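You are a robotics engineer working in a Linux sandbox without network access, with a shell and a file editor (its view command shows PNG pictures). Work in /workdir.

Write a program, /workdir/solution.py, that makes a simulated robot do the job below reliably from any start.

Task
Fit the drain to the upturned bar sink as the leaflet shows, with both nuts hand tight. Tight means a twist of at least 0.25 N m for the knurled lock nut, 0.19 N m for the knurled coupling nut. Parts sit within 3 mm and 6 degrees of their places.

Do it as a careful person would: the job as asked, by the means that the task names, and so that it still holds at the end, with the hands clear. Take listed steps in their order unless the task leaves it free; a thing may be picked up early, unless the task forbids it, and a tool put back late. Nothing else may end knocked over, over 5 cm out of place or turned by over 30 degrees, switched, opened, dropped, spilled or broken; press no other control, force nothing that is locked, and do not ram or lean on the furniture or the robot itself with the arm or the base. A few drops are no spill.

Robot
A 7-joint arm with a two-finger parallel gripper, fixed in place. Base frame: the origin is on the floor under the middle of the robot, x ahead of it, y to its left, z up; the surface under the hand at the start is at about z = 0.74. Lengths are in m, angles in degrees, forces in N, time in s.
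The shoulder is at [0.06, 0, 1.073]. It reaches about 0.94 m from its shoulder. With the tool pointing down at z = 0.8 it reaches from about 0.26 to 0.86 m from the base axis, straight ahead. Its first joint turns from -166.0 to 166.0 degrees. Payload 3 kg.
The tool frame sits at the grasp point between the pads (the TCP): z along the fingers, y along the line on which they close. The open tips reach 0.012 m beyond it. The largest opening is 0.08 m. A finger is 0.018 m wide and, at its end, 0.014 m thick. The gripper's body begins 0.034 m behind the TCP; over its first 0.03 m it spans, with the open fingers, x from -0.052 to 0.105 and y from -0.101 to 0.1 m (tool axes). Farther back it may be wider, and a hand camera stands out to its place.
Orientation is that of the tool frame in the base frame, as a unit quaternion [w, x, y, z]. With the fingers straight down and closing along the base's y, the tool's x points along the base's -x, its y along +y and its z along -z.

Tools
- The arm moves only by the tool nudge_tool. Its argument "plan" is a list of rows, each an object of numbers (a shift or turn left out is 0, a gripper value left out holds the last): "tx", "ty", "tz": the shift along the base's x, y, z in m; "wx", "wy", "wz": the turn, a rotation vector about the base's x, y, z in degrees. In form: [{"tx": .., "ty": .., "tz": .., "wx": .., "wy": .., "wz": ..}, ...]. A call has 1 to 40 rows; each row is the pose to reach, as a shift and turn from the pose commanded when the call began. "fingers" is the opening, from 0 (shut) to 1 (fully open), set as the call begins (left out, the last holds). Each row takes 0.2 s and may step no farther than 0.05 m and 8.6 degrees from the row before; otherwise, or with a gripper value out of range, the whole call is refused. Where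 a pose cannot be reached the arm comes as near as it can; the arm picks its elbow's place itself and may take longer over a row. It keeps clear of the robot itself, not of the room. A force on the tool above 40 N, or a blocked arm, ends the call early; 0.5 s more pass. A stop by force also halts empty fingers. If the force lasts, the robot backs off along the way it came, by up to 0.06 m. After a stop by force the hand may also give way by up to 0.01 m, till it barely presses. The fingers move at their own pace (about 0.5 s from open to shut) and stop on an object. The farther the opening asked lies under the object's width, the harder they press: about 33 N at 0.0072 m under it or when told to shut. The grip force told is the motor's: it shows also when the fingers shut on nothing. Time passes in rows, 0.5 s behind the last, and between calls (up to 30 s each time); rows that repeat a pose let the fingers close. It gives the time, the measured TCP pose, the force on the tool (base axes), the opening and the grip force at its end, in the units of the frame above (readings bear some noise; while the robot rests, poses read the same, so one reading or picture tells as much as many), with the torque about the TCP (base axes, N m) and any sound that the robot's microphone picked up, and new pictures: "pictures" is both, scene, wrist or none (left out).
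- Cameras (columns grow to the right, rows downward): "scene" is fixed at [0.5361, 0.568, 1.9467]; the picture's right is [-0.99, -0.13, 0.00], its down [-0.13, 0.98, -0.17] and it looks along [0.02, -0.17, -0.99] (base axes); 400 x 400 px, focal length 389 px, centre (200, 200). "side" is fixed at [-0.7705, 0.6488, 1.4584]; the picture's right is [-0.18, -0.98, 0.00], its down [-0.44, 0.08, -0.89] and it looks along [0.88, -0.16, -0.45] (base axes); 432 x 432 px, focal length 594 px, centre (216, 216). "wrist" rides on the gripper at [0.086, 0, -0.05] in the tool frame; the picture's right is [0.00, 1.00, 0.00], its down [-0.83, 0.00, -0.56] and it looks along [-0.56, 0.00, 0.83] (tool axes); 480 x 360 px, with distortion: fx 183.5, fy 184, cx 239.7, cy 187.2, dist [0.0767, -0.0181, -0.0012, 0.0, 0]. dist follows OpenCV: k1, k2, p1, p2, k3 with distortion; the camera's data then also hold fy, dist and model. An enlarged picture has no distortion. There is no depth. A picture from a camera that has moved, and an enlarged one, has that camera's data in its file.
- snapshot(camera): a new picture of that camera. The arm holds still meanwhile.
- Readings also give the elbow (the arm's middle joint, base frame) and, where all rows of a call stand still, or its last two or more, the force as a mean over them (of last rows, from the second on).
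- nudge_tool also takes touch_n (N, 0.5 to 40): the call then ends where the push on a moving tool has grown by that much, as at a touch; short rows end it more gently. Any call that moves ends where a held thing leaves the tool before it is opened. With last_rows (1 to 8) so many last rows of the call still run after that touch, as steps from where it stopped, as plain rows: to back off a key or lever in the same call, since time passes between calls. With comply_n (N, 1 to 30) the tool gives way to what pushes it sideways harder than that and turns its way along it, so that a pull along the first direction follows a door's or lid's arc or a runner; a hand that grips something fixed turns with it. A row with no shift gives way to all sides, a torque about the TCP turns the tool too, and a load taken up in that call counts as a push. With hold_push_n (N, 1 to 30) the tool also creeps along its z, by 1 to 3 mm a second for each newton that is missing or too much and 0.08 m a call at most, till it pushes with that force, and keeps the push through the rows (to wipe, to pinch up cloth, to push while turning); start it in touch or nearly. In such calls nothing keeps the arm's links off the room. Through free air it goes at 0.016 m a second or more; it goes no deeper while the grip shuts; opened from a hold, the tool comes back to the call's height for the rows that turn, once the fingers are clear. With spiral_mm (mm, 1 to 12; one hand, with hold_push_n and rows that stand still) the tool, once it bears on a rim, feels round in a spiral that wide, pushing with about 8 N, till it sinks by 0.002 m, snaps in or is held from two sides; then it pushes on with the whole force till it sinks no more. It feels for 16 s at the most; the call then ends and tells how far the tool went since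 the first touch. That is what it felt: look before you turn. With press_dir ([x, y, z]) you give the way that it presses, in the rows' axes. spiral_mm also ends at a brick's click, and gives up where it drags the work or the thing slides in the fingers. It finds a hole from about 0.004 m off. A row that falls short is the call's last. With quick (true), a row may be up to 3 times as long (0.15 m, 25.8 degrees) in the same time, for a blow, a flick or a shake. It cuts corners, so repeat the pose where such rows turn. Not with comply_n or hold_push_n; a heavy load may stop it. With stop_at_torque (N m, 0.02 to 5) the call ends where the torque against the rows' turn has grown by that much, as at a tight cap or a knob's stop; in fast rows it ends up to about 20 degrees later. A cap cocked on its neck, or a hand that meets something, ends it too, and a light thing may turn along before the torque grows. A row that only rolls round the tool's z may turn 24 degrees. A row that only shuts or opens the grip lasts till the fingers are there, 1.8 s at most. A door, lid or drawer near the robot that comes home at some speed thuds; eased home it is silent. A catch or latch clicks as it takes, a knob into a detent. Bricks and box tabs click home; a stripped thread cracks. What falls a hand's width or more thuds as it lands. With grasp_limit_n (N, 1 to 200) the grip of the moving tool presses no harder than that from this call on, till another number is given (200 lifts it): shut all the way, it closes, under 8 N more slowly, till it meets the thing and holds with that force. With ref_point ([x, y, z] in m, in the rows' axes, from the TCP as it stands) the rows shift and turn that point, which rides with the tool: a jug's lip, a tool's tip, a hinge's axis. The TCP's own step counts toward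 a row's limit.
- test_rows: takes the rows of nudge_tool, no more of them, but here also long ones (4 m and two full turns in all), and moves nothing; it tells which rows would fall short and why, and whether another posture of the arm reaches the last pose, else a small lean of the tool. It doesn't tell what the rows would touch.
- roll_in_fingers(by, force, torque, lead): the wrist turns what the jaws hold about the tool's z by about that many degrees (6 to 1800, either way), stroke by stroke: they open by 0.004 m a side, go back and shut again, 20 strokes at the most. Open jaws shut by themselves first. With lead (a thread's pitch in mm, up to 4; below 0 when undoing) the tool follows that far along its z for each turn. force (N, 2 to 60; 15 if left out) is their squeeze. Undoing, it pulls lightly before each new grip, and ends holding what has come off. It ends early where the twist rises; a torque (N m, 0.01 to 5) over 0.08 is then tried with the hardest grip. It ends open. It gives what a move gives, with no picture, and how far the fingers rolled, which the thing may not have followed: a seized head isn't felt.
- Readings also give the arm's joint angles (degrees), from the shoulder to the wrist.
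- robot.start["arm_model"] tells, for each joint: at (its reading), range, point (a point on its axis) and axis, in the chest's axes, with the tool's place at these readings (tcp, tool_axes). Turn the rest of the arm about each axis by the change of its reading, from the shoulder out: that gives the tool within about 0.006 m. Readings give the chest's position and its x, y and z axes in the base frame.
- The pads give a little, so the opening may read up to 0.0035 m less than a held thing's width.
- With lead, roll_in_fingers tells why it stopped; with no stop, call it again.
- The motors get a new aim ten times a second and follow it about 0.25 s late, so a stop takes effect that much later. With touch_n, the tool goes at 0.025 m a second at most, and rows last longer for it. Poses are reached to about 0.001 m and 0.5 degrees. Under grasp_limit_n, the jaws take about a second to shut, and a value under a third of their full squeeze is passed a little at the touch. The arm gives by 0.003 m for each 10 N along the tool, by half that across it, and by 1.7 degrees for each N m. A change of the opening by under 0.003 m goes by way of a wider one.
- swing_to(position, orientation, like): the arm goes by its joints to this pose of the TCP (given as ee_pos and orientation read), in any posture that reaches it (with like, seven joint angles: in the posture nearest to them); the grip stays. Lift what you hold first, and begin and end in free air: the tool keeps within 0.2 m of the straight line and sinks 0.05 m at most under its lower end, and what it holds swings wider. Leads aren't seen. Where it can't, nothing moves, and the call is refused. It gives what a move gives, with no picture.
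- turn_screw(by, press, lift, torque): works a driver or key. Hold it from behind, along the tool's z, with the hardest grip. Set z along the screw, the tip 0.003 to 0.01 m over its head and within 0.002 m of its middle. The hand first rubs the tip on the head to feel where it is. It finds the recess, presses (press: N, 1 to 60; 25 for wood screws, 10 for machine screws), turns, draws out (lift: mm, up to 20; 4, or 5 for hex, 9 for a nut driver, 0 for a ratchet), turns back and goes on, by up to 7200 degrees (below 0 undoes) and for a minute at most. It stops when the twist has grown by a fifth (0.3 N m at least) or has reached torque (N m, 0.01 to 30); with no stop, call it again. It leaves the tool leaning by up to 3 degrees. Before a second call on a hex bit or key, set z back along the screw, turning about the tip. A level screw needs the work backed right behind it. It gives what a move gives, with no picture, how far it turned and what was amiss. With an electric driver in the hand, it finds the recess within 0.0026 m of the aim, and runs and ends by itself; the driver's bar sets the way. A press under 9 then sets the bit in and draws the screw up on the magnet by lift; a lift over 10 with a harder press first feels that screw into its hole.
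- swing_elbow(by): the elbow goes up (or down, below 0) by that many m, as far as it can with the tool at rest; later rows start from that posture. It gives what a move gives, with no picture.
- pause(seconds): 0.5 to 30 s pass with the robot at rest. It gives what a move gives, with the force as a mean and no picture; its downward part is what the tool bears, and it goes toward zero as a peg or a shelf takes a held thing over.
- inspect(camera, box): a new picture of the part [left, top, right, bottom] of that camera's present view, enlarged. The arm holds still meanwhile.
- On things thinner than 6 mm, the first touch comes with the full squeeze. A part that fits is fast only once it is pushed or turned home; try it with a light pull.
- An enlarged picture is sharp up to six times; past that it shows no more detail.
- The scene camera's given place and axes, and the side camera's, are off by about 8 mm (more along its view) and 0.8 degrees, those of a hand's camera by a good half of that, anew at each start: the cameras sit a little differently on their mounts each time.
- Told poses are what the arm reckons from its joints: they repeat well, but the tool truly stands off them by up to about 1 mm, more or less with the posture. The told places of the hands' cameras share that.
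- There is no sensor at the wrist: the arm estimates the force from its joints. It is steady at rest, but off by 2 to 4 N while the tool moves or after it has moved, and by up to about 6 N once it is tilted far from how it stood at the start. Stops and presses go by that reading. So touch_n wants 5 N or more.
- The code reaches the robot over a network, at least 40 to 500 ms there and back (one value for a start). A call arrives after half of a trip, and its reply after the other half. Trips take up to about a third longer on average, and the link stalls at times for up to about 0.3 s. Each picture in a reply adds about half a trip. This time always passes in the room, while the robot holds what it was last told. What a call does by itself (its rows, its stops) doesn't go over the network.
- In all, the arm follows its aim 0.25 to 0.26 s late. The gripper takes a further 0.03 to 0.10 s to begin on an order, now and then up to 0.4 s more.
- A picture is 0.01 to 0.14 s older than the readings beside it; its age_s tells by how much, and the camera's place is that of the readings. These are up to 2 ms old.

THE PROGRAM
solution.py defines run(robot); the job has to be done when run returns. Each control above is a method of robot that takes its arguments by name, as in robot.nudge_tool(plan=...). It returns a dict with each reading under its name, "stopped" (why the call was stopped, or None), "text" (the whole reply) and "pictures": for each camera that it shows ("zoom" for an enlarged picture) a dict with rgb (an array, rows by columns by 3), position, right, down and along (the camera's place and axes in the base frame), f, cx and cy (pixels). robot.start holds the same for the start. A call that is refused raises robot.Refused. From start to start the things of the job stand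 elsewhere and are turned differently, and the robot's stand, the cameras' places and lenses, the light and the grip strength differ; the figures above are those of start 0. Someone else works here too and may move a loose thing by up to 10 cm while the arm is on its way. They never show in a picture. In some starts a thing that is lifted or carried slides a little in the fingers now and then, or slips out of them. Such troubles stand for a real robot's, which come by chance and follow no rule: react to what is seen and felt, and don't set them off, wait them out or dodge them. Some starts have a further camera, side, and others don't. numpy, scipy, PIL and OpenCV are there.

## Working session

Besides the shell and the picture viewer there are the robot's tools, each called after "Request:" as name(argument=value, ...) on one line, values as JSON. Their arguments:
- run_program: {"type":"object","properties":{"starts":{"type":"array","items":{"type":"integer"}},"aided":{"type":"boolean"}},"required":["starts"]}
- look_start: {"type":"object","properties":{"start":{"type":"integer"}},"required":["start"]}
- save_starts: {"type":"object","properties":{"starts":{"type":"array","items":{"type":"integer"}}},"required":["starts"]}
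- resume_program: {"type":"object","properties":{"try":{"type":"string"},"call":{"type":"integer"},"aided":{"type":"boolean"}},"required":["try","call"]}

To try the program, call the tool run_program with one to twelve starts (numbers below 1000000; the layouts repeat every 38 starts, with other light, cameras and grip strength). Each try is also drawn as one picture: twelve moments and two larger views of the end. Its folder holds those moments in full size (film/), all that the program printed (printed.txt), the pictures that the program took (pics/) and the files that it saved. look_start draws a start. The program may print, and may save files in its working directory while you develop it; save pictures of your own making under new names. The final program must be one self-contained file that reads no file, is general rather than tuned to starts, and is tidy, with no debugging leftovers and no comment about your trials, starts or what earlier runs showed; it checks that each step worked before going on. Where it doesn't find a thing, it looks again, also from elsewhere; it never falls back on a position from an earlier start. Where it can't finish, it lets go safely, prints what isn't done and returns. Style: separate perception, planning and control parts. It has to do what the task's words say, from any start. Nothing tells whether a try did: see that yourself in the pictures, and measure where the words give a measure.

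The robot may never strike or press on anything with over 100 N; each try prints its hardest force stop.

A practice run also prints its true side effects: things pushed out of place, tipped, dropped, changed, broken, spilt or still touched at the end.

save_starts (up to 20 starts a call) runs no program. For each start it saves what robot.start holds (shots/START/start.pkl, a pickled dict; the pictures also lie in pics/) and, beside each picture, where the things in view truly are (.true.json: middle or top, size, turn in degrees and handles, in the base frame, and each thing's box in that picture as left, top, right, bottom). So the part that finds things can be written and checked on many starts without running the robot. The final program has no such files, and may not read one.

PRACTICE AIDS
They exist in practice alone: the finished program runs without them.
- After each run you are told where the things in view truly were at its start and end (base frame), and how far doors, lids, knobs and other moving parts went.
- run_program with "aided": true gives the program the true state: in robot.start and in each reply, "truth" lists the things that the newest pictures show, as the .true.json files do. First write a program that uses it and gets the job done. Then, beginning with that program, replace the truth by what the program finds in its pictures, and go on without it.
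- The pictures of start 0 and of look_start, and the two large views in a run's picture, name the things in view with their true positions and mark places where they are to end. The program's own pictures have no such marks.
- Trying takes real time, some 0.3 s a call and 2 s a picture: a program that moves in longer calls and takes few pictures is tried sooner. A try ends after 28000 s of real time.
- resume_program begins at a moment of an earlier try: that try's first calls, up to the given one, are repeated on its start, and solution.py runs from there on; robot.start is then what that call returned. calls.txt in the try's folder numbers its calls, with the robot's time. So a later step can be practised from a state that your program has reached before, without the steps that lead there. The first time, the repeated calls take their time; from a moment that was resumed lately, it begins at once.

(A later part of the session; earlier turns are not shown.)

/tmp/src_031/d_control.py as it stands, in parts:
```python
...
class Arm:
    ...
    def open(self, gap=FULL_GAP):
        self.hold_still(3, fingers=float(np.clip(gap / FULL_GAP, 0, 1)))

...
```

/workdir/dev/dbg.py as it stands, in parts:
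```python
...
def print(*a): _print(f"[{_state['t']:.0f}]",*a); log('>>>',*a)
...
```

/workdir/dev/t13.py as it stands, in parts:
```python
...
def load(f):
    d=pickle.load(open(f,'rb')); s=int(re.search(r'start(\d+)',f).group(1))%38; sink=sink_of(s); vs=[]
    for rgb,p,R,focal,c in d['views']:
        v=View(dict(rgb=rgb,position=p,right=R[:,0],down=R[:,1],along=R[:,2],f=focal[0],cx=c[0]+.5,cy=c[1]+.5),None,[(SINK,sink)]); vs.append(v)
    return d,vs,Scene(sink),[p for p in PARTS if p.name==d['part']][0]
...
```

```bash
cd /workdir && sed -n 300,600p src/e_job.py
```

```text
            raise Failure("it cannot be made out in the fingers")
        self.held = hand.inverse() @ seen.pose

    def set_down(self, hand):
        """Lowers the held part till it stands, with the hand at about that pose, and lets go."""
        self.go(hand.shifted(0.02 * UP))
        self.arm.shift(-0.022 * UP, 0.015, touch_n=7)
        self.release()

    def release(self):
        self.arm.open(self.arm.gap + 0.012)
        self.note_parting()

    def note_parting(self):
        """Notes where the held part has left the hand."""
        self.scene.note(Sighting(self.part, self.arm.pose @ self.held, 0.0))
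        self.held = None

    def set_up(self, part):
        """Turns a part that has toppled toward upright, as far as one hold allows."""
        self.pick(part)
        self.check_hold()
        self.set_down(self.planner.setting_up(self.arm.aim, part, self.held, self.arm.gap))
        self.arm.shift(0.04 * UP, touch_n=20)

    def put_back(self):
        """Sets the held part back where it was taken, or else on what is under it."""
        try:
            self.set_down(self.taken_at)
        except Slip:
            raise
        except Failure:
            self.arm.shift((self.scene.board_z - self.arm.aim.p[2]) * UP, 0.025, touch_n=7)

    def let_go(self, trouble):
        """After trouble: puts down a part that is still held, and lifts the hand clear."""
        self.astray |= self.held is not None
        if self.held is not None and not isinstance(trouble, Slip):
            with contextlib.suppress(Slip):
                self.put_back()
        if self.held is not None:
            self.note_parting()
        self.arm.open(self.arm.gap + 6 * MM)
        if self.scene and self.planner.clearance([self.arm.pose], hand_points(self.arm.gap)) < 0.06:
            self.arm.shift(0.04 * UP, rest=2, touch_n=20)
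        self.arm.resync()

    # ---- setting parts on the spud ----

    def aim_point(self, part, foot):
        """Where the part's middle has to be, with its foot that high, to pass what it goes over."""
        point = self.scene.on_axis(part, foot).p
        if part is COUPLING_NUT:
            point[:2] = (self.scene.sink @ self.scene.fitted[TAILPIECE]).to_world(TAILPIECE.height / 2 * UP)[:2]
        return point

    def align(self, part):
        """Brings the held part upright over the spud, by sight of both."""
        foot = HANDLING[part].entry + (0.045 if part is COUPLING_NUT else 0.011)
        for _ in range(5):
            axes = self.planner.placing(self.arm.aim, part, self.held, self.arm.gap)
            self.go(self.planner.presenting(part, self.held, axes, self.aim_point(part, foot)))
            self.check_hold()
            if not self.check_sink():
                continue
            if part is COUPLING_NUT:
                self.check_tailpiece()
            goal = self.planner.presenting(part, self.held, self.arm.pose.R, self.aim_point(part, foot))
            if apart(goal.p, self.arm.pose.p) < 2 * MM and np.linalg.norm(rotvec_of(goal.R @ self.arm.pose.R.T)) < 3:
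                return goal
        raise Failure("it could not be lined up with the spud")

    def check_tailpiece(self):
        pose = self.scene.sink @ self.scene.fitted[TAILPIECE]
        screens = self.scene.screens(TAILPIECE) + ([(self.part, self.arm.pose @ self.held)] if self.held is not None else [])
        seen = examine(self.eye.close_up(pose.to_world(TAILPIECE.frame(6 * MM)), screens), TAILPIECE, [pose], [2 * MM] * 3)
        if seen.fit < 0.25:
            raise Failure("the tailpiece is not to be seen on the spud")
        self.scene.note_fitted(TAILPIECE, seen.pose)

    def lower(self, part, over):
        """Lowers the part from the pose over the spud. Returns whether it went on."""
        handling = HANDLING[part]
        start = over.shifted((handling.entry + 6 * MM - self.scene.foot(part, over @ self.held)) * UP)
        lowest = self.planner.lowest_foot(part, self.held, over.R, self.arm.gap)
        if lowest > handling.entry + 5 * MM:
            start = over
        self.arm.settle(start, 0.2 * MM)
        self.arm.shift((lowest - self.scene.foot(part, self.arm.aim @ self.held)) * UP, 0.012, rest=1, touch_n=6)
        foot = self.scene.foot(part, self.arm.pose @ self.held)
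        if foot < max(lowest, handling.seat) + 3 * MM or (part in WIDE_RINGS and foot < -0.015):
            return True
        self.arm.shift(0.015 * UP)
        return False

    def place(self, part):
        for attempt in range(6):
            offset = 0.6 * MM * heading(90 * attempt) * (attempt > 1)
            if self.lower(part, self.align(part).shifted(offset)):
                break
        else:
            raise Failure("it does not go on")
        self.release()
        self.arm.shift(0.015 * UP, 0.03)

    def look_at_seat(self, part, seat):
        """Looks at the part on the spud, where its foot is to be at the seat."""
        top = max(HANDLING[part].entry, seat + part.height, 0.0)
        axes = hand_axes(self.planner.bearing(self.scene.sink.p) + np.clip(self.planner.spin(self.arm.aim), -60, 120))
        for _ in range(2):
            self.look_from(Pose(self.scene.sink.p + (top + 0.035) * UP, axes))
            if self.check_sink():
                break
        seen = self.look_at(part, [self.scene.on_axis(part, seat)], (1.5 * MM, 1.5 * MM, 2.5 * MM))
        if seen.score < 0.65 or not self.sits(seen, seat):
            tips = [3, 6] if part is TAILPIECE else [7, 14, 22]
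            other = self.look_at(part, leaning(self.scene.on_axis(part, seat + 0.014), tips), (4 * MM, 4 * MM, 0.016))
            seen = max(seen, other, key=lambda sighting: sighting.score)
        return seen

    def sits(self, seen, seat):
        part, pose = seen.shape, seen.pose
        return (seen.score > 0.47 and abs(self.scene.foot(part, pose) - seat) < 2.2 * MM
                and apart(pose.p, self.scene.sink.p) < 2.5 * MM and tilt(part, pose) < 4.5)

    def press_down(self, part, pose):
        way = self.planner.pressing(part, pose, 0.07)
        self.go(way[0])
        self.arm.open(0.07)
        self.arm.settle(way[0])
        self.arm.follow(way[1:], 0.012, rest=1, touch_n=10)

    def seat(self, part):
        """Returns whether the part sits in its place. A thin ring that hangs on the spud is pushed down."""
        seat = HANDLING[part].seat
        self.scene.loose.pop(part, None)
        for _ in range(5):
            seen = self.look_at_seat(part, seat)
            if self.sits(seen, seat):
                self.scene.note_fitted(part, seen.pose)
                return True
            if seen.score < LEAST_SCORE or part not in THIN_RINGS:
                break
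            self.press_down(part, seen.pose)
        self.astray = True
        if seen.score > FAIR_SCORE:
            self.scene.note(seen)
        return False

    def is_at_spud(self, part):
        return part in self.scene.loose and apart(self.scene.loose[part].pose.p, self.scene.sink.p) < 0.015

    def bring(self, part):
        """One attempt at getting the part to its place. Returns whether it sits there."""
        if not self.is_at_spud(part):
            self.locate(part)
        if self.is_at_spud(part) or part not in self.scene.loose:
            if self.seat(part):
                return True
            if part not in self.scene.loose:
                raise Failure("it is not to be seen")
        if has_toppled(part, self.scene.loose[part].pose):
            self.set_up(part)
            return False
        try:
            self.pick(part)
        except NoWay:
            if part not in WIDE_RINGS:
                raise
            self.draw_in(part)
            return False
        self.place(part)
        return self.seat(part)

    def fit(self, part):
        self.part, self.taken_at, self.blocked, self.astray = part, None, [], False
        for _ in range(self.TRIES):
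            try:
                if self.bring(part):
                    return
            except Failure as trouble:
                print(f"The {part.name}: {trouble}.")
                self.let_go(trouble)
        raise Failure(f"the {part.name} could not be fitted")

    # ---- tightening ----

    def grip_nut(self, force):
        self.arm.grip(force)
        if abs(self.arm.gap - HANDLING[self.part].width) > 6 * MM:
            self.arm.open(HANDLING[self.part].width + 0.012)
            raise Failure("the fingers did not close on the nut")

    def try_twist(self, hand_at):
        """Turns the nut with the hardest grip, which slips round on the knurl of a tight one. Returns the twist.

        The arm's reading has a bias, so the twist is what the highest readings lie above the one with open fingers.
        """
        self.grip_nut(33)
        readings = []
        for angle in np.linspace(0, TRIAL_STROKE, 11)[1:]:
            self.arm.follow([hand_at(angle)], rest=1)
            readings.append(self.arm.twist)
        self.arm.open(HANDLING[self.part].width + 0.012)
        return np.mean(sorted(readings)[-3:]) - self.arm.mean_twist(2)

    def turn_home(self, part):
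        """Works the nut like a ratchet, with a light grip till it is down. Returns the twist that it then took twice."""
        nut = (self.scene.sink @ self.scene.fitted[part]).p
        first, last = self.planner.stroke(part, nut)
        opening, turned, twists = HANDLING[part].width + 0.012, 35, []

        def hand_at(angle, back=0.0):
            return self.planner.on_nut(part, nut + PITCH * first / 360 * UP, first + angle, back)

        def swing_back():
            self.arm.follow([hand_at(angle) for angle in np.linspace(turned, 0, 10)], rest=2)

        def angle_to_go():
            return 360 * (self.scene.foot(part, upright(nut)) - TIGHT_SEAT[part]) / PITCH

        self.go(hand_at(turned, 0.065))
        self.arm.open(opening)
        if not self.arm.follow([hand_at(turned)], 0.025, touch_n=10):
            raise Failure("the fingers met something beside the nut")
        for count in range(32):
            swing_back()
            seen = self.look_at(part, [upright(nut)], (5 * MM, 5 * MM, 2.5 * MM))
            if seen.fit < 0.25:
                raise Failure("the nut is not to be seen between the fingers")
            nut = nut + (seen.pose.p - nut) * (1.0 if apart(seen.pose.p, nut) > 2 * MM else 0.6 * UP)
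            self.arm.settle(hand_at(0), 0.6 * MM)
            if not twists:
                self.grip_nut(15)
                turned = min(max(angle_to_go(), 70), last - first)
                self.arm.follow([hand_at(angle) for angle in np.linspace(0, turned, int(turned / 5) + 1)[1:]], spin=30)
                self.arm.open(opening)
                nut = nut - PITCH * turned / 360 * UP
                if count < 18 and angle_to_go() > 80:
                    continue
                swing_back()
            twist, turned = self.try_twist(hand_at), TRIAL_STROKE
            twists = twists + [twist] if twist > 1.4 * TIGHT_TWIST[part] else []
            if len(twists) == 2:
                self.arm.follow([hand_at(turned, 0.065)], 0.05)
                return np.mean(twists)
        raise Failure("it does not get tight")

    def tighten(self, part):
        """Returns the twist that the nut has taken, once it is also seen to be all the way down."""
        for _ in range(3):
            twist = None
            try:
                twist = self.turn_home(part)
            except Failure as trouble:
                print(f"The {part.name}: {trouble}.")
                self.let_go(trouble)
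            seen = self.look_at_seat(part, TIGHT_SEAT[part])
            if seen.score > FAIR_SCORE:
                self.scene.note_fitted(part, seen.pose)
            if twist and self.sits(seen, TIGHT_SEAT[part]):
                return twist
        raise Failure(f"the {part.name} could not be tightened")

    def work(self, to_do):
        """Takes the steps in their order, and strikes each off the list when it is done."""
        self.measure_sink()
        self.record()
        while to_do:
            step, part = to_do[0]
            if step == "fit":
                self.fit(part)
                print(f"The {part.name} is in its place.")
            else:
                print(f"The {part.name} is tight: it took {self.tighten(part):.2f} N m.")
            del to_do[0]
        self.arm.shift(0.03 * UP)


def run(robot):
    to_do = [(step, part) for part in PARTS for step in ("fit", "tighten") if step == "fit" or part in TIGHT_TWIST]
    fitter = Fitter(robot)
    try:
        fitter.work(to_do)
    except Failure as trouble:
        print(f"Stopped: {trouble}.")
        print("Not done:", ", ".join(f"{step} the {part.name}" for step, part in to_do))
        with contextlib.suppress(Failure):
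            fitter.let_go(trouble)
```

Request:
run_program(starts=[7,6], aided=true)

```text
start 7: the program ran to its end; ended at 767 s after 359 calls; force stops 0; side effects: dr cup was dropped, not set down; dr tail was dropped, not set down; picture: runs/033_start7/film.png
truly, at the start (base frame, m): rubber gasket middle [0.131, 0.583, 0.759], turned -45.0 degrees; fibre friction ring middle [0.067, 0.675, 0.758], turned -45.0 degrees; pressure ring middle [0.146, 0.812, 0.753], turned 92.0 degrees; flanged washer middle [0.634, 0.159, 0.758], turned 95.0 degrees; chrome tailpiece middle [0.619, 0.413, 0.794], turned 33.0 degrees; knurled lock nut middle [0.257, 0.778, 0.755], turned 138.0 degrees; knurled coupling nut middle [0.491, 0.136, 0.757], turned 162.0 degrees; bar sink middle [0.357, 0.456, 0.828], turned -45.0 degrees; drain job board middle [0.35, 0.449, 0.749], turned -45.0 degrees
truly, at the end (base frame, m): rubber gasket middle [0.357, 0.456, 0.861], turned -72.0 degrees; fibre friction ring middle [0.358, 0.455, 0.863], turned -48.0 degrees; flanged washer middle [0.357, 0.456, 0.908], turned 136.0 degrees; chrome tailpiece middle [0.652, 0.452, 0.757], turned 101.0 degrees; knurled lock nut middle [0.357, 0.456, 0.886], turned 123.0 degrees; knurled coupling nut middle [0.491, 0.136, 0.757], turned 162.0 degrees; drain leaflet middle [0.774, 0.531, 0.873], turned -43.0 degrees; bar sink middle [0.357, 0.456, 0.828], turned -45.0 degrees; drain job board middle [0.35, 0.449, 0.749], turned -45.0 degrees
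[138] OK rubber gasket
[193] OK fibre friction ring
[233] The pressure ring: forced drop.
[300] OK pressure ring
[337] The knurled lock nut: forced drop.
[344] The knurled lock nut: it is not to be seen.
[416] OK knurled lock nut
[462] The flanged washer: forced drop.
[530] OK flanged washer
[563] The chrome tailpiece: forced drop.
[631] The chrome tailpiece: there is no way to take it.
[656] The chrome tailpiece: there is no way to take it.
[682] The chrome tailpiece: there is no way to take it.
[708] The chrome tailpiece: there is no way to take it.
[734] The chrome tailpiece: there is no way to take it.
[760] The chrome tailpiece: there is no way to take it.
[767] FAILED chrome tailpiece the chrome tailpiece could not be fitted

start 6: the program ran to its end; ended at 1402 s after 560 calls; force stops 1, the hardest at 40 N; side effects: dr lock was dropped, not set down; dr tail was dropped, not set down; picture: runs/033_start6/film.png
truly, at the start (base frame, m): rubber gasket middle [0.272, 0.513, 0.759], turned -45.0 degrees; fibre friction ring middle [0.209, 0.605, 0.758], turned -45.0 degrees; pressure ring middle [0.355, 0.728, 0.753], turned 35.0 degrees; flanged washer middle [0.665, 0.088, 0.758], turned -95.0 degrees; chrome tailpiece middle [0.684, 0.272, 0.794], turned 114.0 degrees; knurled lock nut middle [0.414, 0.605, 0.755], turned -99.0 degrees; knurled coupling nut middle [0.74, 0.208, 0.757], turned -61.0 degrees; bar sink middle [0.499, 0.385, 0.828], turned -45.0 degrees
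truly, at the end (base frame, m): rubber gasket middle [0.499, 0.385, 0.861], turned -62.0 degrees; fibre friction ring middle [0.498, 0.385, 0.863], turned -65.0 degrees; pressure ring middle [0.505, 0.438, 0.866], turned 6.0 degrees; flanged washer middle [0.499, 0.385, 0.908], turned -53.0 degrees; chrome tailpiece middle [0.686, 0.48, 0.762], turned 134.0 degrees; knurled lock nut middle [0.498, 0.385, 0.886], turned -124.0 degrees; knurled coupling nut middle [0.74, 0.208, 0.757], turned -61.0 degrees; bar sink middle [0.498, 0.385, 0.828], turned -45.0 degrees; drain leaflet middle [0.914, 0.456, 0.873], turned -45.0 degrees; drain job board middle [0.491, 0.378, 0.749], turned -45.0 degrees
[131] OK rubber gasket
[190] OK fibre friction ring
[235] The pressure ring: forced drop.
[242] The pressure ring: it is not to be seen.
[320] The pressure ring: the arm was stopped on its way.
[425] The pressure ring: the arm was stopped on its way.
[526] The pressure ring: the arm was stopped on its way.
[594] The pressure ring: the arm was stopped on its way.
[696] The pressure ring: the arm was stopped on its way.
[711] FAILED pressure ring the pressure ring could not be fitted
[728] The knurled lock nut: it is not where it seemed to be.
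[783] The knurled lock nut: forced drop.
[867] The knurled lock nut: it slipped out of the fingers.
[938] OK knurled lock nut
[1000] The flanged washer: it slipped out of the fingers.
[1128] OK flanged washer
[1170] The chrome tailpiece: forced drop.
[1256] The chrome tailpiece: there is no way to take it.
[1284] The chrome tailpiece: there is no way to take it.
[1311] The chrome tailpiece: there is no way to take it.
[1339] The chrome tailpiece: there is no way to take it.
[1367] The chrome tailpiece: there is no way to take it.
[1394] The chrome tailpiece: there is no way to take it.
[1402] FAILED chrome tailpiece the chrome tailpiece could not be fitted
```

```bash
cd /workdir && cat dev/lg.sh && ls runs/033_start6 | head -30 && bash dev/lg.sh 033 6 230 430 | cut -c1-260
```

```text
#!/bin/bash
# lg.sh run start from to : log lines between robot times
awk -v a=$3 -v b=$4 'match($0,/^   \[[0-9]+\]/){t=substr($0,5,RLENGTH-5)+0} t>=a && t<=b' /workdir/runs/$1_start$2/log.txt | sed -e "s/nudge //; s/; the commanded.*//; s/the force on the tool changed by as much as was asked/TOUCH/; s/'//g; s/grasp_limit_n/N/; s/ j3 -\?[0-9]* *$//" | cut -c1-${5:-170}
calls.txt
d001_genexpr.jpg
d002_genexpr.jpg
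d003_find_sink.jpg
d004_confirm.jpg
d005_confirm.jpg
d006_confirm.jpg
d007_confirm.jpg
d008_confirm.jpg
d009_confirm.jpg
d010_confirm.jpg
d011_confirm.jpg
d012_confirm.jpg
d013_confirm.jpg
d014_confirm.jpg
d015_confirm.jpg
d016_confirm.jpg
d017_confirm.jpg
d018_check_hold.jpg
d019_check_sink.jpg
d020_check_sink.jpg
d021_look_at_seat.jpg
d022_confirm.jpg
d023_confirm.jpg
d024_confirm.jpg
d025_check_hold.jpg
d026_check_sink.jpg
d027_check_sink.jpg
d028_look_at_seat.jpg
d029_confirm.jpg
   [230] n17  p[493.7 430.4 954.7] F[-0.9  0.6 -0.4] Mz0.12 g57.2/23.6
   [232] n3  p[494.  430.8 984.9] F[-1.4  0.  -2.6] Mz0.08 g57.2/23.0
   [233] n3 {fingers: 1.0} p[499.1 385.1 995.2] F[-1.3  0.9 -1.2] Mz0.26 g80.0/0.0
   [235] n3  p[499.5 385.2 995.7] F[-1.1 -0.6  0.2] Mz0.12 g80.0/0.1
DROPPED pressure ring ([0.499, 0.42, 0.887], 61)
>>> The pressure ring: forced drop.
   [237] n3 {fingers: 1.0} p[499.7 384.9 995.9] F[-0.7 -0.2  0.2] Mz0.01 g80.0/0.2
   [240] n7 {touch_n: 20} p[ 499.5  384.6 1035.4] F[ 0.6 -0.6 -1.6] Mz-0.05 g80.0/0.1
   [242] n6  p[498.9 385.4 941.7] F[-0.2 -0.5  0.6] Mz0.14 g80.0/0.2
  #32 check_sink 0.2s scale 3.1: bar sink fit 0.62 col 1.00 p[499.6 385.5 906.1] tilt 0.0 err[ 0.6  0.5 -0.9] ttilt 0
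  #33 look_at_seat 0.1s scale 5.3: pressure ring fit 0.49 col 0.00 p[499.3 384.7 865.1] tilt 1.9 err[  0.3 -35.3 -21.9] ttilt 61
  #34 look_at_seat 0.3s scale 3.1: pressure ring fit 0.45 col 0.01 p[499.1 386.3 863.5] tilt 16.1 err[  0.1 -33.7 -23.5] ttilt 61
>>> The pressure ring: it is not to be seen.
   [246] n3 {fingers: 1.0} p[498.9 385.4 941.8] F[-0.3 -0.1  0.5] Mz0.15 g80.0/0.0
   [249] n7 {touch_n: 20} p[499.3 385.5 981.7] F[ 0.2 -1.8  0.1] Mz0.02 g80.0/0.0
   [254] n19  p[ 629.5  189.1 1048. ] F[ 0.8  0.6 -0.1] Mz0.16 g80.0/0.1
   [255] swing n0 {by: 0.2} p[ 629.5  189.1 1048. ] F[0.6 0.3 0.4] Mz0.1 g80.0/0.0 j3 -34 out of reach, approached as far as the arm can: row 1
  #35 NOV 
   [260] n14  p[ 453.5  388.4 1103.7] F[ 0.2 -1.9 -0.9] Mz-0.04 g80.0/0.0
  #36 NOV 65 [501.9 431.8 858.1]
   [266] n15  p[ 201.5  545.3 1047.7] F[-1.4 -0.9  0.8] Mz0.07 g80.0/0.0
  #37 NOV 
   [271] n16  p[ 496.5  427.  1017.6] F[-0.6 -0.4  1. ] Mz0.14 g80.0/0.1
   [276] n17  p[ 508.5  426.4 1018. ] F[-0.4 -0.5  0.1] Mz0.05 g80.0/0.0
  #[38, 39] STUDY 5.1s at [501.9 431.8 858.1] scale 2.3 pressure ring fit 0.54 col 1.00 p[499.7 420.6 885.5] tilt 61.8 err[ 0.7  0.6 -1.5] ttilt 61
   [286] n17  p[ 484.5  405.8 1048. ] F[ 0.1 -0.1 -1. ] Mz0.01 g80.0/0.1
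  spot 0.3s sc 0.9 lock nut 0.58/0.9 [413.3 604.5 754.6] T1; lock nut 0.31/0.8 [410.2 600.6 754.6] T3
  #40 confirm 0.4s scale 3.0: knurled lock nut fit 0.65 col 0.53 p[413.8 605.1 754.4] tilt 0.8 err[-0.2  0.1 -0.6] ttilt 0
  #41 confirm 0.4s scale 3.0: knurled lock nut fit 0.65 col 0.57 p[413.7 605.8 753.5] tilt 1.0 err[-0.3  0.8 -1.5] ttilt 0
  #42 confirm 0.4s scale 2.9: knurled lock nut fit 0.65 col 0.56 p[413.8 606.3 752.7] tilt 1.0 err[-0.2  1.3 -2.3] ttilt 0
  scan 9.1s SCAN lock nut 0.46
  grasp 0.3s polar [608.5  43.7 885.5  37.   -0.   46. ] open 74 body 23
   [296] n13  p[500.5 421.4 944.7] F[-2.5  0.4 -0.7] Mz0.4 g80.0/0.1
  #43 confirm 0.3s scale 5.2: pressure ring fit 0.70 col 1.00 p[500.4 420.7 884.5] tilt 61.5 err[ 1.4  0.7 -2.5] ttilt 61
  grasp 0.3s polar [609.2  43.7 884.5  36.6  -0.   46. ] open 74 body 23
   [299] n3  p[500.6 421.3 943.5] F[-3.7  0.4 -0.6] Mz0.45 g80.0/0.0
   [301] n3 {fingers: 0.925} p[500.6 421.4 943.6] F[-3.5  0.1 -0.4] Mz0.46 g73.9/0.1
   [304] n13 {touch_n: 6} p[500.9 421.1 884.1] F[-2.8  0.   0.2] Mz0.46 g73.9/0.1
   [307] n8 {fingers: 0.0, N: 25.0} p[500.9 421.2 884.2] F[-3.   0.3  0.2] Mz0.51 g57.4/23.1
   [311] n12 {touch_n: 15} p[500.7 420.9 943.9] F[-4.5 -1.  -3.2] Mz0.28 g57.4/23.0
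  #44 check_hold 0.1s scale 5.6: pressure ring fit 0.81 col 1.00 p[501.8 420.1 944.7] tilt 61.4 err[ 0.8  0.1 -1.3] ttilt 61
  check_hold 0.8s held [ 1.  -1.2 -0.1] [-15.5   0.1 -55.2]
  setting_up 0.1s polar [674.8  14.9 761.9  15.    0.   -5. ] tilt 11
   [316] n18  p[712.8 173.9 856.6] F[-1.  -0.5 -0.5] Mz0.09 g57.4/22.9
   [320] n20 {touch_n: 10} p[713.1 174.  800.3] F[ 0.8 -0.4  1.1] Mz-0.08 g57.4/22.9 j3 -15 stopped in row 16: TOUCH
>>> The pressure ring: the arm was stopped on its way.
   [326] n22  p[499.9 421.4 903.9] F[-3.4 -0.6 -1.7] Mz0.43 g57.4/22.8
   [327] n2  p[499.9 421.4 904. ] F[-3.4 -0.7 -2. ] Mz0.46 g57.4/22.9
   [329] n3  p[501.2 421.3 904. ] F[-3.1 -0.6 -2. ] Mz0.33 g57.4/23.4
   [332] n8 {touch_n: 7} p[501.9 421.4 884.1] F[-3.6 -0.5 -0.3] Mz0.36 g57.4/22.8 j3 -12 stopped in row 8: TOUCH
   [333] n3 {fingers: 0.868} p[501.4 421.  883.8] F[-2.6  0.6 -0.4] Mz0.39 g69.3/0.1
   [335] n3 {fingers: 0.941} p[501.4 421.  883.8] F[-2.7  0.5 -0.2] Mz0.38 g75.2/0.0
   [338] n7 {touch_n: 20} p[501.6 421.  924.7] F[-3.4  0.4 -1.7] Mz0.4 g75.2/0.0
   [342] n13  p[ 496.1  414.7 1018.1] F[ 0.  -1.4 -0.5] Mz-0.02 g75.2/0.1
   [343] n3 {fingers: 1.0} p[ 496.1  414.7 1018. ] F[-0.1 -1.2 -0.3] Mz0.01 g80.0/0.0
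   [348] n17  p[ 507.9  414.5 1017.3] F[-0.3 -0.3 -1. ] Mz0.02 g80.0/0.0
  #[45, 46] STUDY 4.1s at [502.5 420.2 858.1] scale 2.3 pressure ring fit 0.36 col 1.00 p[501.8 420.6 885.5] tilt 61.1 err[-0.2 -0.4 -0.5] ttilt 61
   [358] n22  p[ 619.7  219.4 1043.1] F[ 0.6 -1.2  1. ] Mz0.14 g80.0/0.0
   [361] n6  p[ 629.5  189.9 1047.4] F[-0.9  0.2 -0.8] Mz0.18 g80.0/0.1
   [362] swing n0 {by: 0.2} p[ 629.5  189.9 1047.4] F[-1.3  0.5 -0.8] Mz0.17 g80.0/0.0 j3 -30 out of reach, approached as far as the arm can: row 1
  #47 NOV 
   [367] n14  p[ 453.3  387.4 1103.5] F[-0.9 -0.4 -0.8] Mz0.03 g80.0/0.0
  #48 NOV 66 [507.2 430.8 858.1]
   [372] n15  p[ 202.   544.5 1047.5] F[0.2 0.1 0.1] Mz0.03 g80.0/0.1
  #49 NOV 
   [377] n16  p[ 501.5  425.2 1018.4] F[-1.  -0.3  0.1] Mz0.06 g80.0/0.0
   [382] n17  p[ 513.2  424.9 1018. ] F[ 0.2 -0.4  0.5] Mz-0.06 g80.0/0.0
  #[50, 51] STUDY 4.1s at [507.2 430.8 858.1] scale 2.3 pressure ring fit 0.55 col 1.00 p[501.8 420.5 885.3] tilt 61.2 err[-0.2 -0.5 -0.7] ttilt 61
   [392] n17  p[ 486.7  405.3 1048. ] F[-0.4  0.4 -0.2] Mz0.01 g80.0/0.1
  spot 0.2s sc 0.9 lock nut 0.59/0.9 [413.3 604.7 754.6] T1; lock nut 0.28/1.0 [414.3 596.5 754.6] T0
  #52 confirm 0.3s scale 3.0: knurled lock nut fit 0.66 col 0.58 p[413.7 605.8 753.6] tilt 1.0 err[-0.3  0.8 -1.4] ttilt 0
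  #53 confirm 0.3s scale 3.0: knurled lock nut fit 0.65 col 0.62 p[413.7 605.5 754. ] tilt 1.0 err[-0.3  0.5 -1. ] ttilt 0
  #54 confirm 0.3s scale 3.0: knurled lock nut fit 0.65 col 0.64 p[413.7 605.7 753.7] tilt 1.1 err[-0.3  0.7 -1.3] ttilt 0
  scan 8.4s SCAN lock nut 0.49
  grasp 0.2s polar [610.   43.6 885.3  37.4  -0.   46. ] open 74 body 23
   [401] n13  p[502.  419.8 944.5] F[-2.8  0.7 -1.3] Mz0.34 g80.0/0.0
  #55 confirm 0.1s scale 5.2: pressure ring fit 0.71 col 1.00 p[502.6 420.8 884.5] tilt 60.8 err[ 0.6 -0.2 -1.5] ttilt 61
  grasp 0.2s polar [610.8  43.6 884.5  37.2  -0.   46. ] open 74 body 23
   [404] n3  p[502.7 420.1 943.3] F[-4.1 -0.6 -2.2] Mz0.47 g80.0/0.0
   [405] n3 {fingers: 0.925} p[502.8 420.1 943.3] F[-3.9 -0.8 -2.5] Mz0.45 g73.9/0.1
   [409] n13 {touch_n: 6} p[502.5 420.6 884.2] F[-3.6 -1.  -1.1] Mz0.38 g73.9/0.0
   [412] n8 {fingers: 0.0, N: 25.0} p[502.4 420.6 884.2] F[-3.1 -0.9 -1.2] Mz0.33 g57.4/22.8
   [415] n12 {touch_n: 15} p[503.  420.2 943.2] F[-2.1 -0.5 -2.9] Mz0.23 g57.4/22.4
  #56 check_hold 0.1s scale 5.6: pressure ring fit 0.81 col 1.00 p[504.  420.  944.3] tilt 60.7 err[ 1.  -0.  -0.7] ttilt 61
  check_hold 0.9s held [ 0.8 -1.  -0.7] [-14.3  -0.  -55.5]
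  setting_up 0.1s polar [674.8  14.9 761.6  15.    0.   -3. ] tilt 11
   [421] n18  p[712.5 173.2 856.7] F[-0.9 -0.1 -0.3] Mz0.12 g57.2/21.8
   [425] n20 {touch_n: 10} p[712.6 174.1 802. ] F[ 0.  -0.4  0.8] Mz0.02 g57.2/21.6 j3 -14 stopped in row 16: TOUCH
>>> The pressure ring: the arm was stopped on its way.
```

View /workdir/runs/033_start7/film.png

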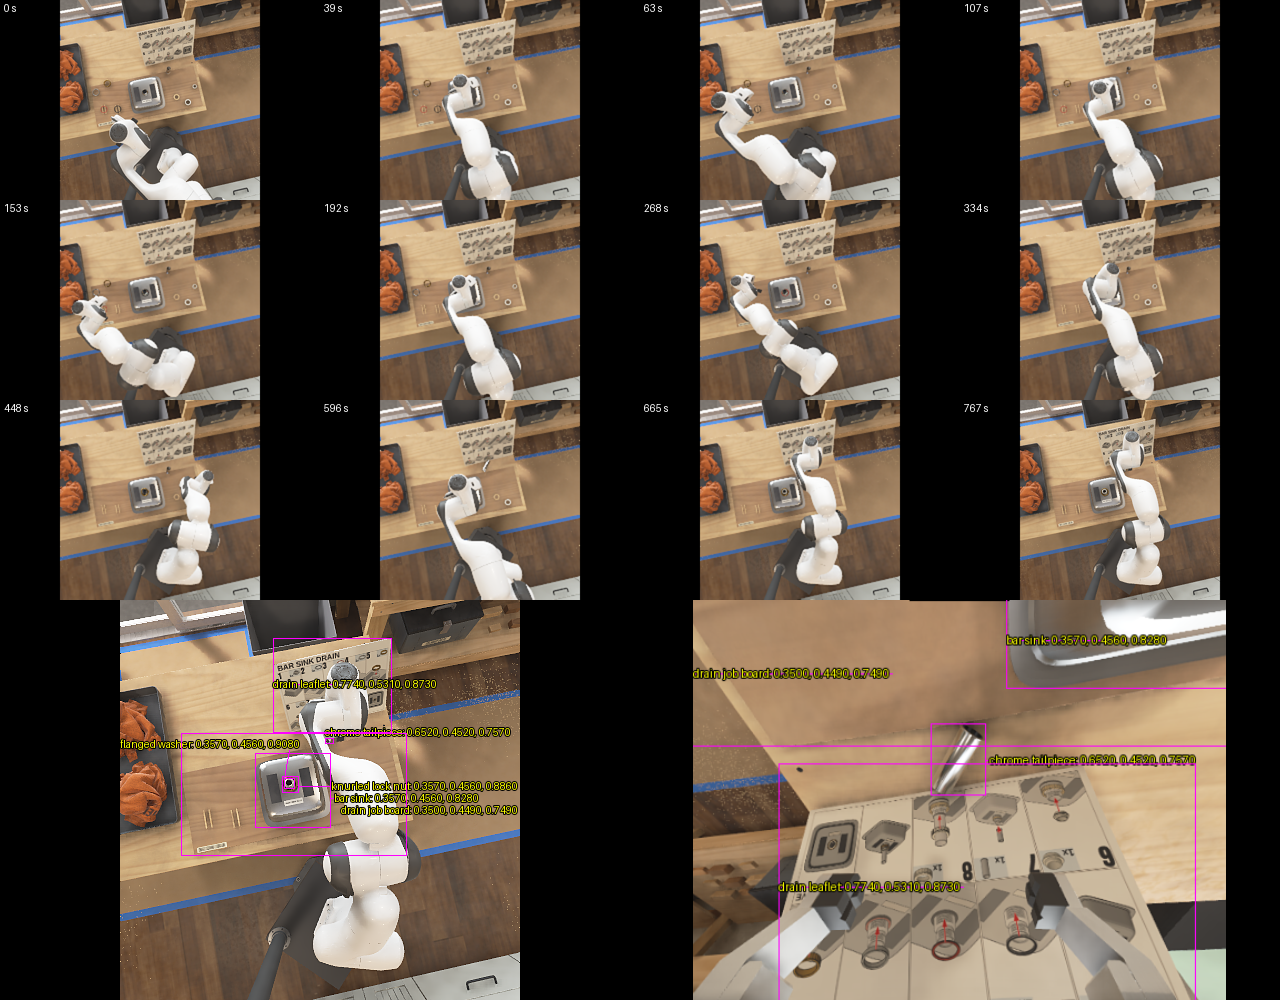

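View /workdir/runs/033_start6/film.png

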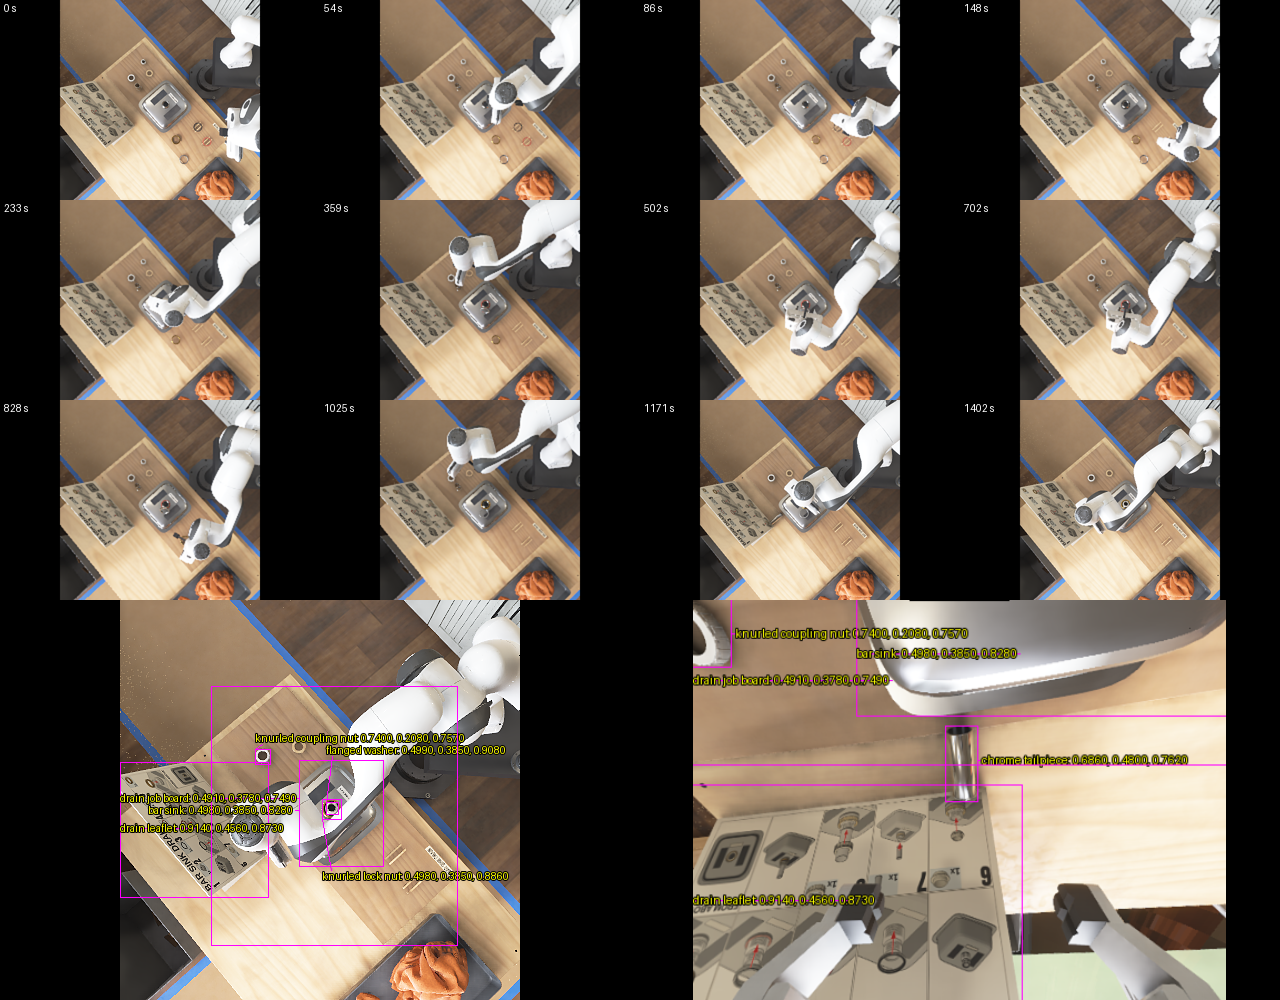

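```bash
cd /workdir && for f in runs/0*/log.txt; do grep -a -B2 "left the tool" $f | grep -a "^   \[" | sed "s|^|$(dirname $f | cut -d/ -f2) |" | cut -c1-130; echo; done | cat -s | tail -120
```

```text
022_start13    [546] nudge n12 {'touch_n': 15} p[584.3 108.2 872.9] F[ 0.  -0.3 -0.6] Mz-0.33 g31.3/24.7 j3 -9 
022_start13    [549] nudge n21  p[ 559.5  166.3 1007.8] F[-2.4  4.2  2.1] Mz-0.36 g0.0/0.2 j3 -6 stopped in row 9: the held thing 
022_start13    [622] nudge n22  p[587.2 102.1 849.1] F[-0.2  2.6  0.5] Mz-0.05 g0.0/24.1 j3 -4 heard: thud | stopped in row 22: th

022_start6    [74] nudge n6 {'touch_n': 15} p[298.7 516.7 794. ] F[-1.1  1.1 -0.9] Mz-0.03 g5.3/16.8 j3 -4 
022_start6    [78] nudge n19  p[349.3 497.1 944.4] F[-0.5 -0.6  0.5] Mz0.1 g0.0/31.1 j3 -5 heard: thud | stopped in row 10: the he

022_start9    [681] nudge n6 {'touch_n': 15} p[638.6 233.3 801.1] F[ 0.8  1.2 -0.5] Mz0.1 g26.4/13.3 j3 -12 
022_start9    [685] nudge n22  p[533.  379.9 950.7] F[-1.6  2.6  0. ] Mz0.1 g0.0/0.1 j3 -9 heard: thud | stopped in row 14: the he

026_start13    [170] nudge n6 {'touch_n': 15} p[ 20.8 504.5 791.8] F[-0.4  0.  -0.5] Mz-0.13 g57.0/23.8 j3 11 
026_start13    [173] nudge n22  p[ 94.4 500.1 941.7] F[ 0.3  1.5 -1.4] Mz-0.05 g10.0/0.0 j3 15 heard: thud | stopped in row 10: th
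026_start13    [620] nudge n6 {'touch_n': 15} p[649.9 204.2 801.1] F[1.  0.8 0.7] Mz-0.08 g26.5/12.3 j3 2 
026_start13    [624] nudge n23  p[423.8 331.6 951.9] F[-2.5  3.2  2.2] Mz-0.15 g8.6/0.1 j3 16 stopped in row 17: the held thing le

026_start32    [77] nudge n6 {'touch_n': 15} p[227.  589.8 795.1] F[ 0.8 -2.2 -0.1] Mz-0.04 g5.7/16.9 j3 3 
026_start32    [80] nudge n19  p[226.9 589.8 924. ] F[ 1.  -0.4  1.1] Mz-0.01 g0.0/25.7 j3 6 stopped in row 7: the held thing left

029_start33    [100] nudge n6 {'touch_n': 15} p[248.6 649.9 796.6] F[ 1.2  2.3 -1. ] Mz-0.2 g5.4/15.2 j3 21 
029_start33    [104] nudge n18  p[326.5 620.  945.8] F[3.4 0.3 0.5] Mz0.08 g0.0/19.4 j3 24 heard: thud | stopped in row 11: the he
029_start33    [282] nudge n7 {'touch_n': 15} p[257.2 827.3 800.3] F[-0.6  1.3 -0.3] Mz-0.36 g56.3/25.1 j3 28 
029_start33    [287] nudge n28  p[420.5 665.7 950.4] F[1.5 1.7 1.1] Mz-0.11 g0.0/19.5 j3 6 heard: thud | stopped in row 23: the he
029_start33    [796] nudge n12 {'touch_n': 15} p[665.3 402.5 874.6] F[0.7 0.9 0.8] Mz-0.07 g0.0/20.0 j3 5 
029_start33    [797] nudge n16  p[665.5 402.9 875.6] F[0.4 1.4 0.9] Mz-0.15 g0.0/19.6 j3 5 stopped in row 1: the held thing left t

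031_start6    [3278] nudge n25  p[680.7  40.9 879.5] F[-1.7  0.1 -0.8] Mz0.15 g13.7/0.0 j3 -22 heard: thud | stopped in row 14: th
031_start6    [3341] nudge n6 {'touch_n': 15} p[690.9  47.1 800.7] F[-0.3 -2.6  0.2] Mz0.07 g26.6/12.5 j3 -17 
031_start6    [3345] nudge n23  p[591.9 280.5 950.2] F[-2.2  0.2  1. ] Mz0.13 g5.3/0.2 j3 -12 heard: thud | stopped in row 17: the

032_start8    [451] nudge n3  p[356.9 385.7 933.5] F[1.3 1.1 0.3] Mz0.26 g55.4/21.6 j3 0 
032_start8    [452] nudge n3  p[358.3 385.6 933.7] F[ 1.3  2.  -1. ] Mz0.2 g55.4/21.5 j3 0 
032_start8    [458] nudge n22 {'touch_n': 6} p[357.9 386.7 885.6] F[0.9 0.6 1.5] Mz0.24 g45.4/22.7 j3 1 stopped in row 22: the hel
032_start8    [544] nudge n7 {'touch_n': 15} p[309.2 654.6 796.2] F[ 0.5  1.  -1.1] Mz0.14 g54.8/23.4 j3 -1 
032_start8    [547] nudge n10  p[336.6 582.5 897.9] F[ 2.2 -0.6  2.2] Mz0.21 g14.3/0.2 j3 -3 stopped in row 8: the held thing left
032_start8    [1093] nudge n12 {'touch_n': 15} p[641.5 300.2 873.1] F[ 0.6  1.2 -2.6] Mz0.04 g31.8/22.8 j3 17 
032_start8    [1096] nudge n4  p[617.7 314.6 941. ] F[ 1.6  0.8 -0.3] Mz0.07 g0.0/29.7 j3 20 stopped in row 4: the held thing left

033_start6    [864] nudge n7 {'touch_n': 15} p[354.8 604.2 795.3] F[ 1.5  0.9 -2.3] Mz-0.04 g54.7/24.6 j3 3 
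033_start6    [867] nudge n19  p[373.8 586.3 961.3] F[ 1.4 -0.3 -1.5] Mz0.03 g12.7/0.1 j3 3 stopped in row 9: the held thing left 
033_start6    [997] nudge n6 {'touch_n': 15} p[665.7  88.5 800.6] F[-1.3  0.1 -1.9] Mz-0.12 g26.6/11.4 j3 -11 
033_start6    [1000] nudge n9  p[642.7 163.8 908.6] F[-0.9  0.8 -1.6] Mz0.11 g7.2/0.1 j3 -10 stopped in row 9: the held thing left
```

```bash
cd /workdir && cat > /tmp/leaf.py <<'E'
import json,glob,numpy as np
for s in range(38):
    T={}
    for f in glob.glob(f'shots/{s}/pics/*.true.json'):
        d=json.load(open(f))
        for t in (d if isinstance(d,list) else d.get('things',[])): T[t['name']]=t
    if 'drain leaflet' in T and 'bar sink' in T:
        L,S=T['drain leaflet'],T['bar sink']; c=np.array(L['centre'])-S['centre']
        print(s,np.round([(c[0]-c[1])/2**.5,(c[0]+c[1])/2**.5,L['centre'][2]],3),L.get('size'),L.get('yaw'),L.get('tilt'),S.get('yaw'), np.round(np.hypot(S['centre'][0]-0.06,S['centre'][1]),3))
    else: print(s,list(T))
E
python3 /tmp/leaf.py
```

```text
0 ['rubber gasket', 'fibre friction ring', 'pressure ring', 'flanged washer', 'chrome tailpiece', 'knurled lock nut', 'knurled coupling nut', 'bar sink']
1 ['rubber gasket', 'fibre friction ring', 'pressure ring', 'flanged washer', 'chrome tailpiece', 'knurled lock nut', 'knurled coupling nut', 'bar sink']
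2 ['rubber gasket', 'fibre friction ring', 'pressure ring', 'flanged washer', 'chrome tailpiece', 'knurled lock nut', 'knurled coupling nut', 'bar sink', 'drain job board']
3 ['rubber gasket', 'fibre friction ring', 'pressure ring', 'flanged washer', 'chrome tailpiece', 'knurled lock nut', 'knurled coupling nut', 'bar sink', 'drain job board']
4 ['rubber gasket', 'fibre friction ring', 'pressure ring', 'flanged washer', 'chrome tailpiece', 'knurled lock nut', 'knurled coupling nut', 'bar sink']
5 ['rubber gasket', 'fibre friction ring', 'pressure ring', 'flanged washer', 'chrome tailpiece', 'knurled lock nut', 'knurled coupling nut', 'bar sink']
6 ['rubber gasket', 'fibre friction ring', 'pressure ring', 'flanged washer', 'chrome tailpiece', 'knurled lock nut', 'knurled coupling nut', 'bar sink']
7 ['rubber gasket', 'fibre friction ring', 'pressure ring', 'flanged washer', 'chrome tailpiece', 'knurled lock nut', 'knurled coupling nut', 'bar sink', 'drain job board']
8 ['rubber gasket', 'fibre friction ring', 'pressure ring', 'flanged washer', 'chrome tailpiece', 'knurled lock nut', 'knurled coupling nut', 'bar sink', 'drain job board']
9 ['rubber gasket', 'fibre friction ring', 'pressure ring', 'flanged washer', 'chrome tailpiece', 'knurled lock nut', 'knurled coupling nut', 'bar sink', 'drain job board']
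10 ['rubber gasket', 'fibre friction ring', 'pressure ring', 'flanged washer', 'chrome tailpiece', 'knurled lock nut', 'knurled coupling nut', 'bar sink', 'drain job board']
11 ['rubber gasket', 'fibre friction ring', 'pressure ring', 'flanged washer', 'chrome tailpiece', 'knurled lock nut', 'knurled coupling nut', 'bar sink']
12 ['rubber gasket', 'fibre friction ring', 'pressure ring', 'flanged washer', 'chrome tailpiece', 'knurled lock nut', 'knurled coupling nut']
13 ['rubber gasket', 'fibre friction ring', 'pressure ring', 'flanged washer', 'chrome tailpiece', 'knurled lock nut', 'knurled coupling nut', 'bar sink']
14 ['rubber gasket', 'fibre friction ring', 'pressure ring', 'flanged washer', 'chrome tailpiece', 'knurled lock nut', 'knurled coupling nut', 'bar sink']
15 ['rubber gasket', 'fibre friction ring', 'pressure ring', 'flanged washer', 'chrome tailpiece', 'knurled lock nut', 'knurled coupling nut', 'bar sink']
16 ['rubber gasket', 'fibre friction ring', 'pressure ring', 'flanged washer', 'chrome tailpiece', 'knurled lock nut', 'knurled coupling nut', 'bar sink']
17 ['rubber gasket', 'fibre friction ring', 'pressure ring', 'flanged washer', 'chrome tailpiece', 'knurled lock nut', 'knurled coupling nut', 'bar sink']
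18 ['rubber gasket', 'fibre friction ring', 'pressure ring', 'flanged washer', 'chrome tailpiece', 'knurled lock nut', 'knurled coupling nut', 'bar sink', 'drain job board']
19 ['rubber gasket', 'fibre friction ring', 'pressure ring', 'flanged washer', 'chrome tailpiece', 'knurled lock nut', 'knurled coupling nut', 'bar sink']
20 ['rubber gasket', 'fibre friction ring', 'pressure ring', 'flanged washer', 'chrome tailpiece', 'knurled lock nut', 'knurled coupling nut', 'bar sink', 'drain job board']
21 ['rubber gasket', 'fibre friction ring', 'pressure ring', 'flanged washer', 'chrome tailpiece', 'knurled lock nut', 'knurled coupling nut']
22 ['rubber gasket', 'fibre friction ring', 'pressure ring', 'flanged washer', 'chrome tailpiece', 'knurled lock nut', 'knurled coupling nut', 'bar sink']
23 ['rubber gasket', 'fibre friction ring', 'pressure ring', 'flanged washer', 'chrome tailpiece', 'knurled lock nut', 'knurled coupling nut', 'bar sink']
24 ['rubber gasket', 'fibre friction ring', 'pressure ring', 'flanged washer', 'chrome tailpiece', 'knurled lock nut', 'knurled coupling nut']
25 ['rubber gasket', 'fibre friction ring', 'pressure ring', 'flanged washer', 'chrome tailpiece', 'knurled lock nut', 'knurled coupling nut', 'bar sink']
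26 ['rubber gasket', 'fibre friction ring', 'pressure ring', 'flanged washer', 'chrome tailpiece', 'knurled lock nut', 'knurled coupling nut']
27 ['rubber gasket', 'fibre friction ring', 'pressure ring', 'flanged washer', 'chrome tailpiece', 'knurled lock nut', 'knurled coupling nut', 'bar sink']
28 ['rubber gasket', 'fibre friction ring', 'pressure ring', 'flanged washer', 'chrome tailpiece', 'knurled lock nut', 'knurled coupling nut', 'bar sink']
29 ['rubber gasket', 'fibre friction ring', 'pressure ring', 'flanged washer', 'chrome tailpiece', 'knurled lock nut', 'knurled coupling nut']
30 ['rubber gasket', 'fibre friction ring', 'pressure ring', 'flanged washer', 'chrome tailpiece', 'knurled lock nut', 'knurled coupling nut', 'bar sink']
31 ['rubber gasket', 'fibre friction ring', 'pressure ring', 'flanged washer', 'chrome tailpiece', 'knurled lock nut', 'knurled coupling nut']
32 ['rubber gasket', 'fibre friction ring', 'pressure ring', 'flanged washer', 'chrome tailpiece', 'knurled lock nut', 'knurled coupling nut', 'bar sink', 'drain job board']
33 ['rubber gasket', 'fibre friction ring', 'pressure ring', 'flanged washer', 'chrome tailpiece', 'knurled lock nut', 'knurled coupling nut']
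34 ['rubber gasket', 'fibre friction ring', 'pressure ring', 'flanged washer', 'chrome tailpiece', 'knurled lock nut', 'knurled coupling nut', 'bar sink']
35 ['rubber gasket', 'fibre friction ring', 'pressure ring', 'flanged washer', 'chrome tailpiece', 'knurled lock nut', 'knurled coupling nut', 'bar sink', 'drain job board']
36 ['rubber gasket', 'fibre friction ring', 'pressure ring', 'flanged washer', 'chrome tailpiece', 'knurled lock nut', 'knurled coupling nut']
37 ['rubber gasket', 'fibre friction ring', 'pressure ring', 'flanged washer', 'chrome tailpiece', 'knurled lock nut', 'knurled coupling nut']
```

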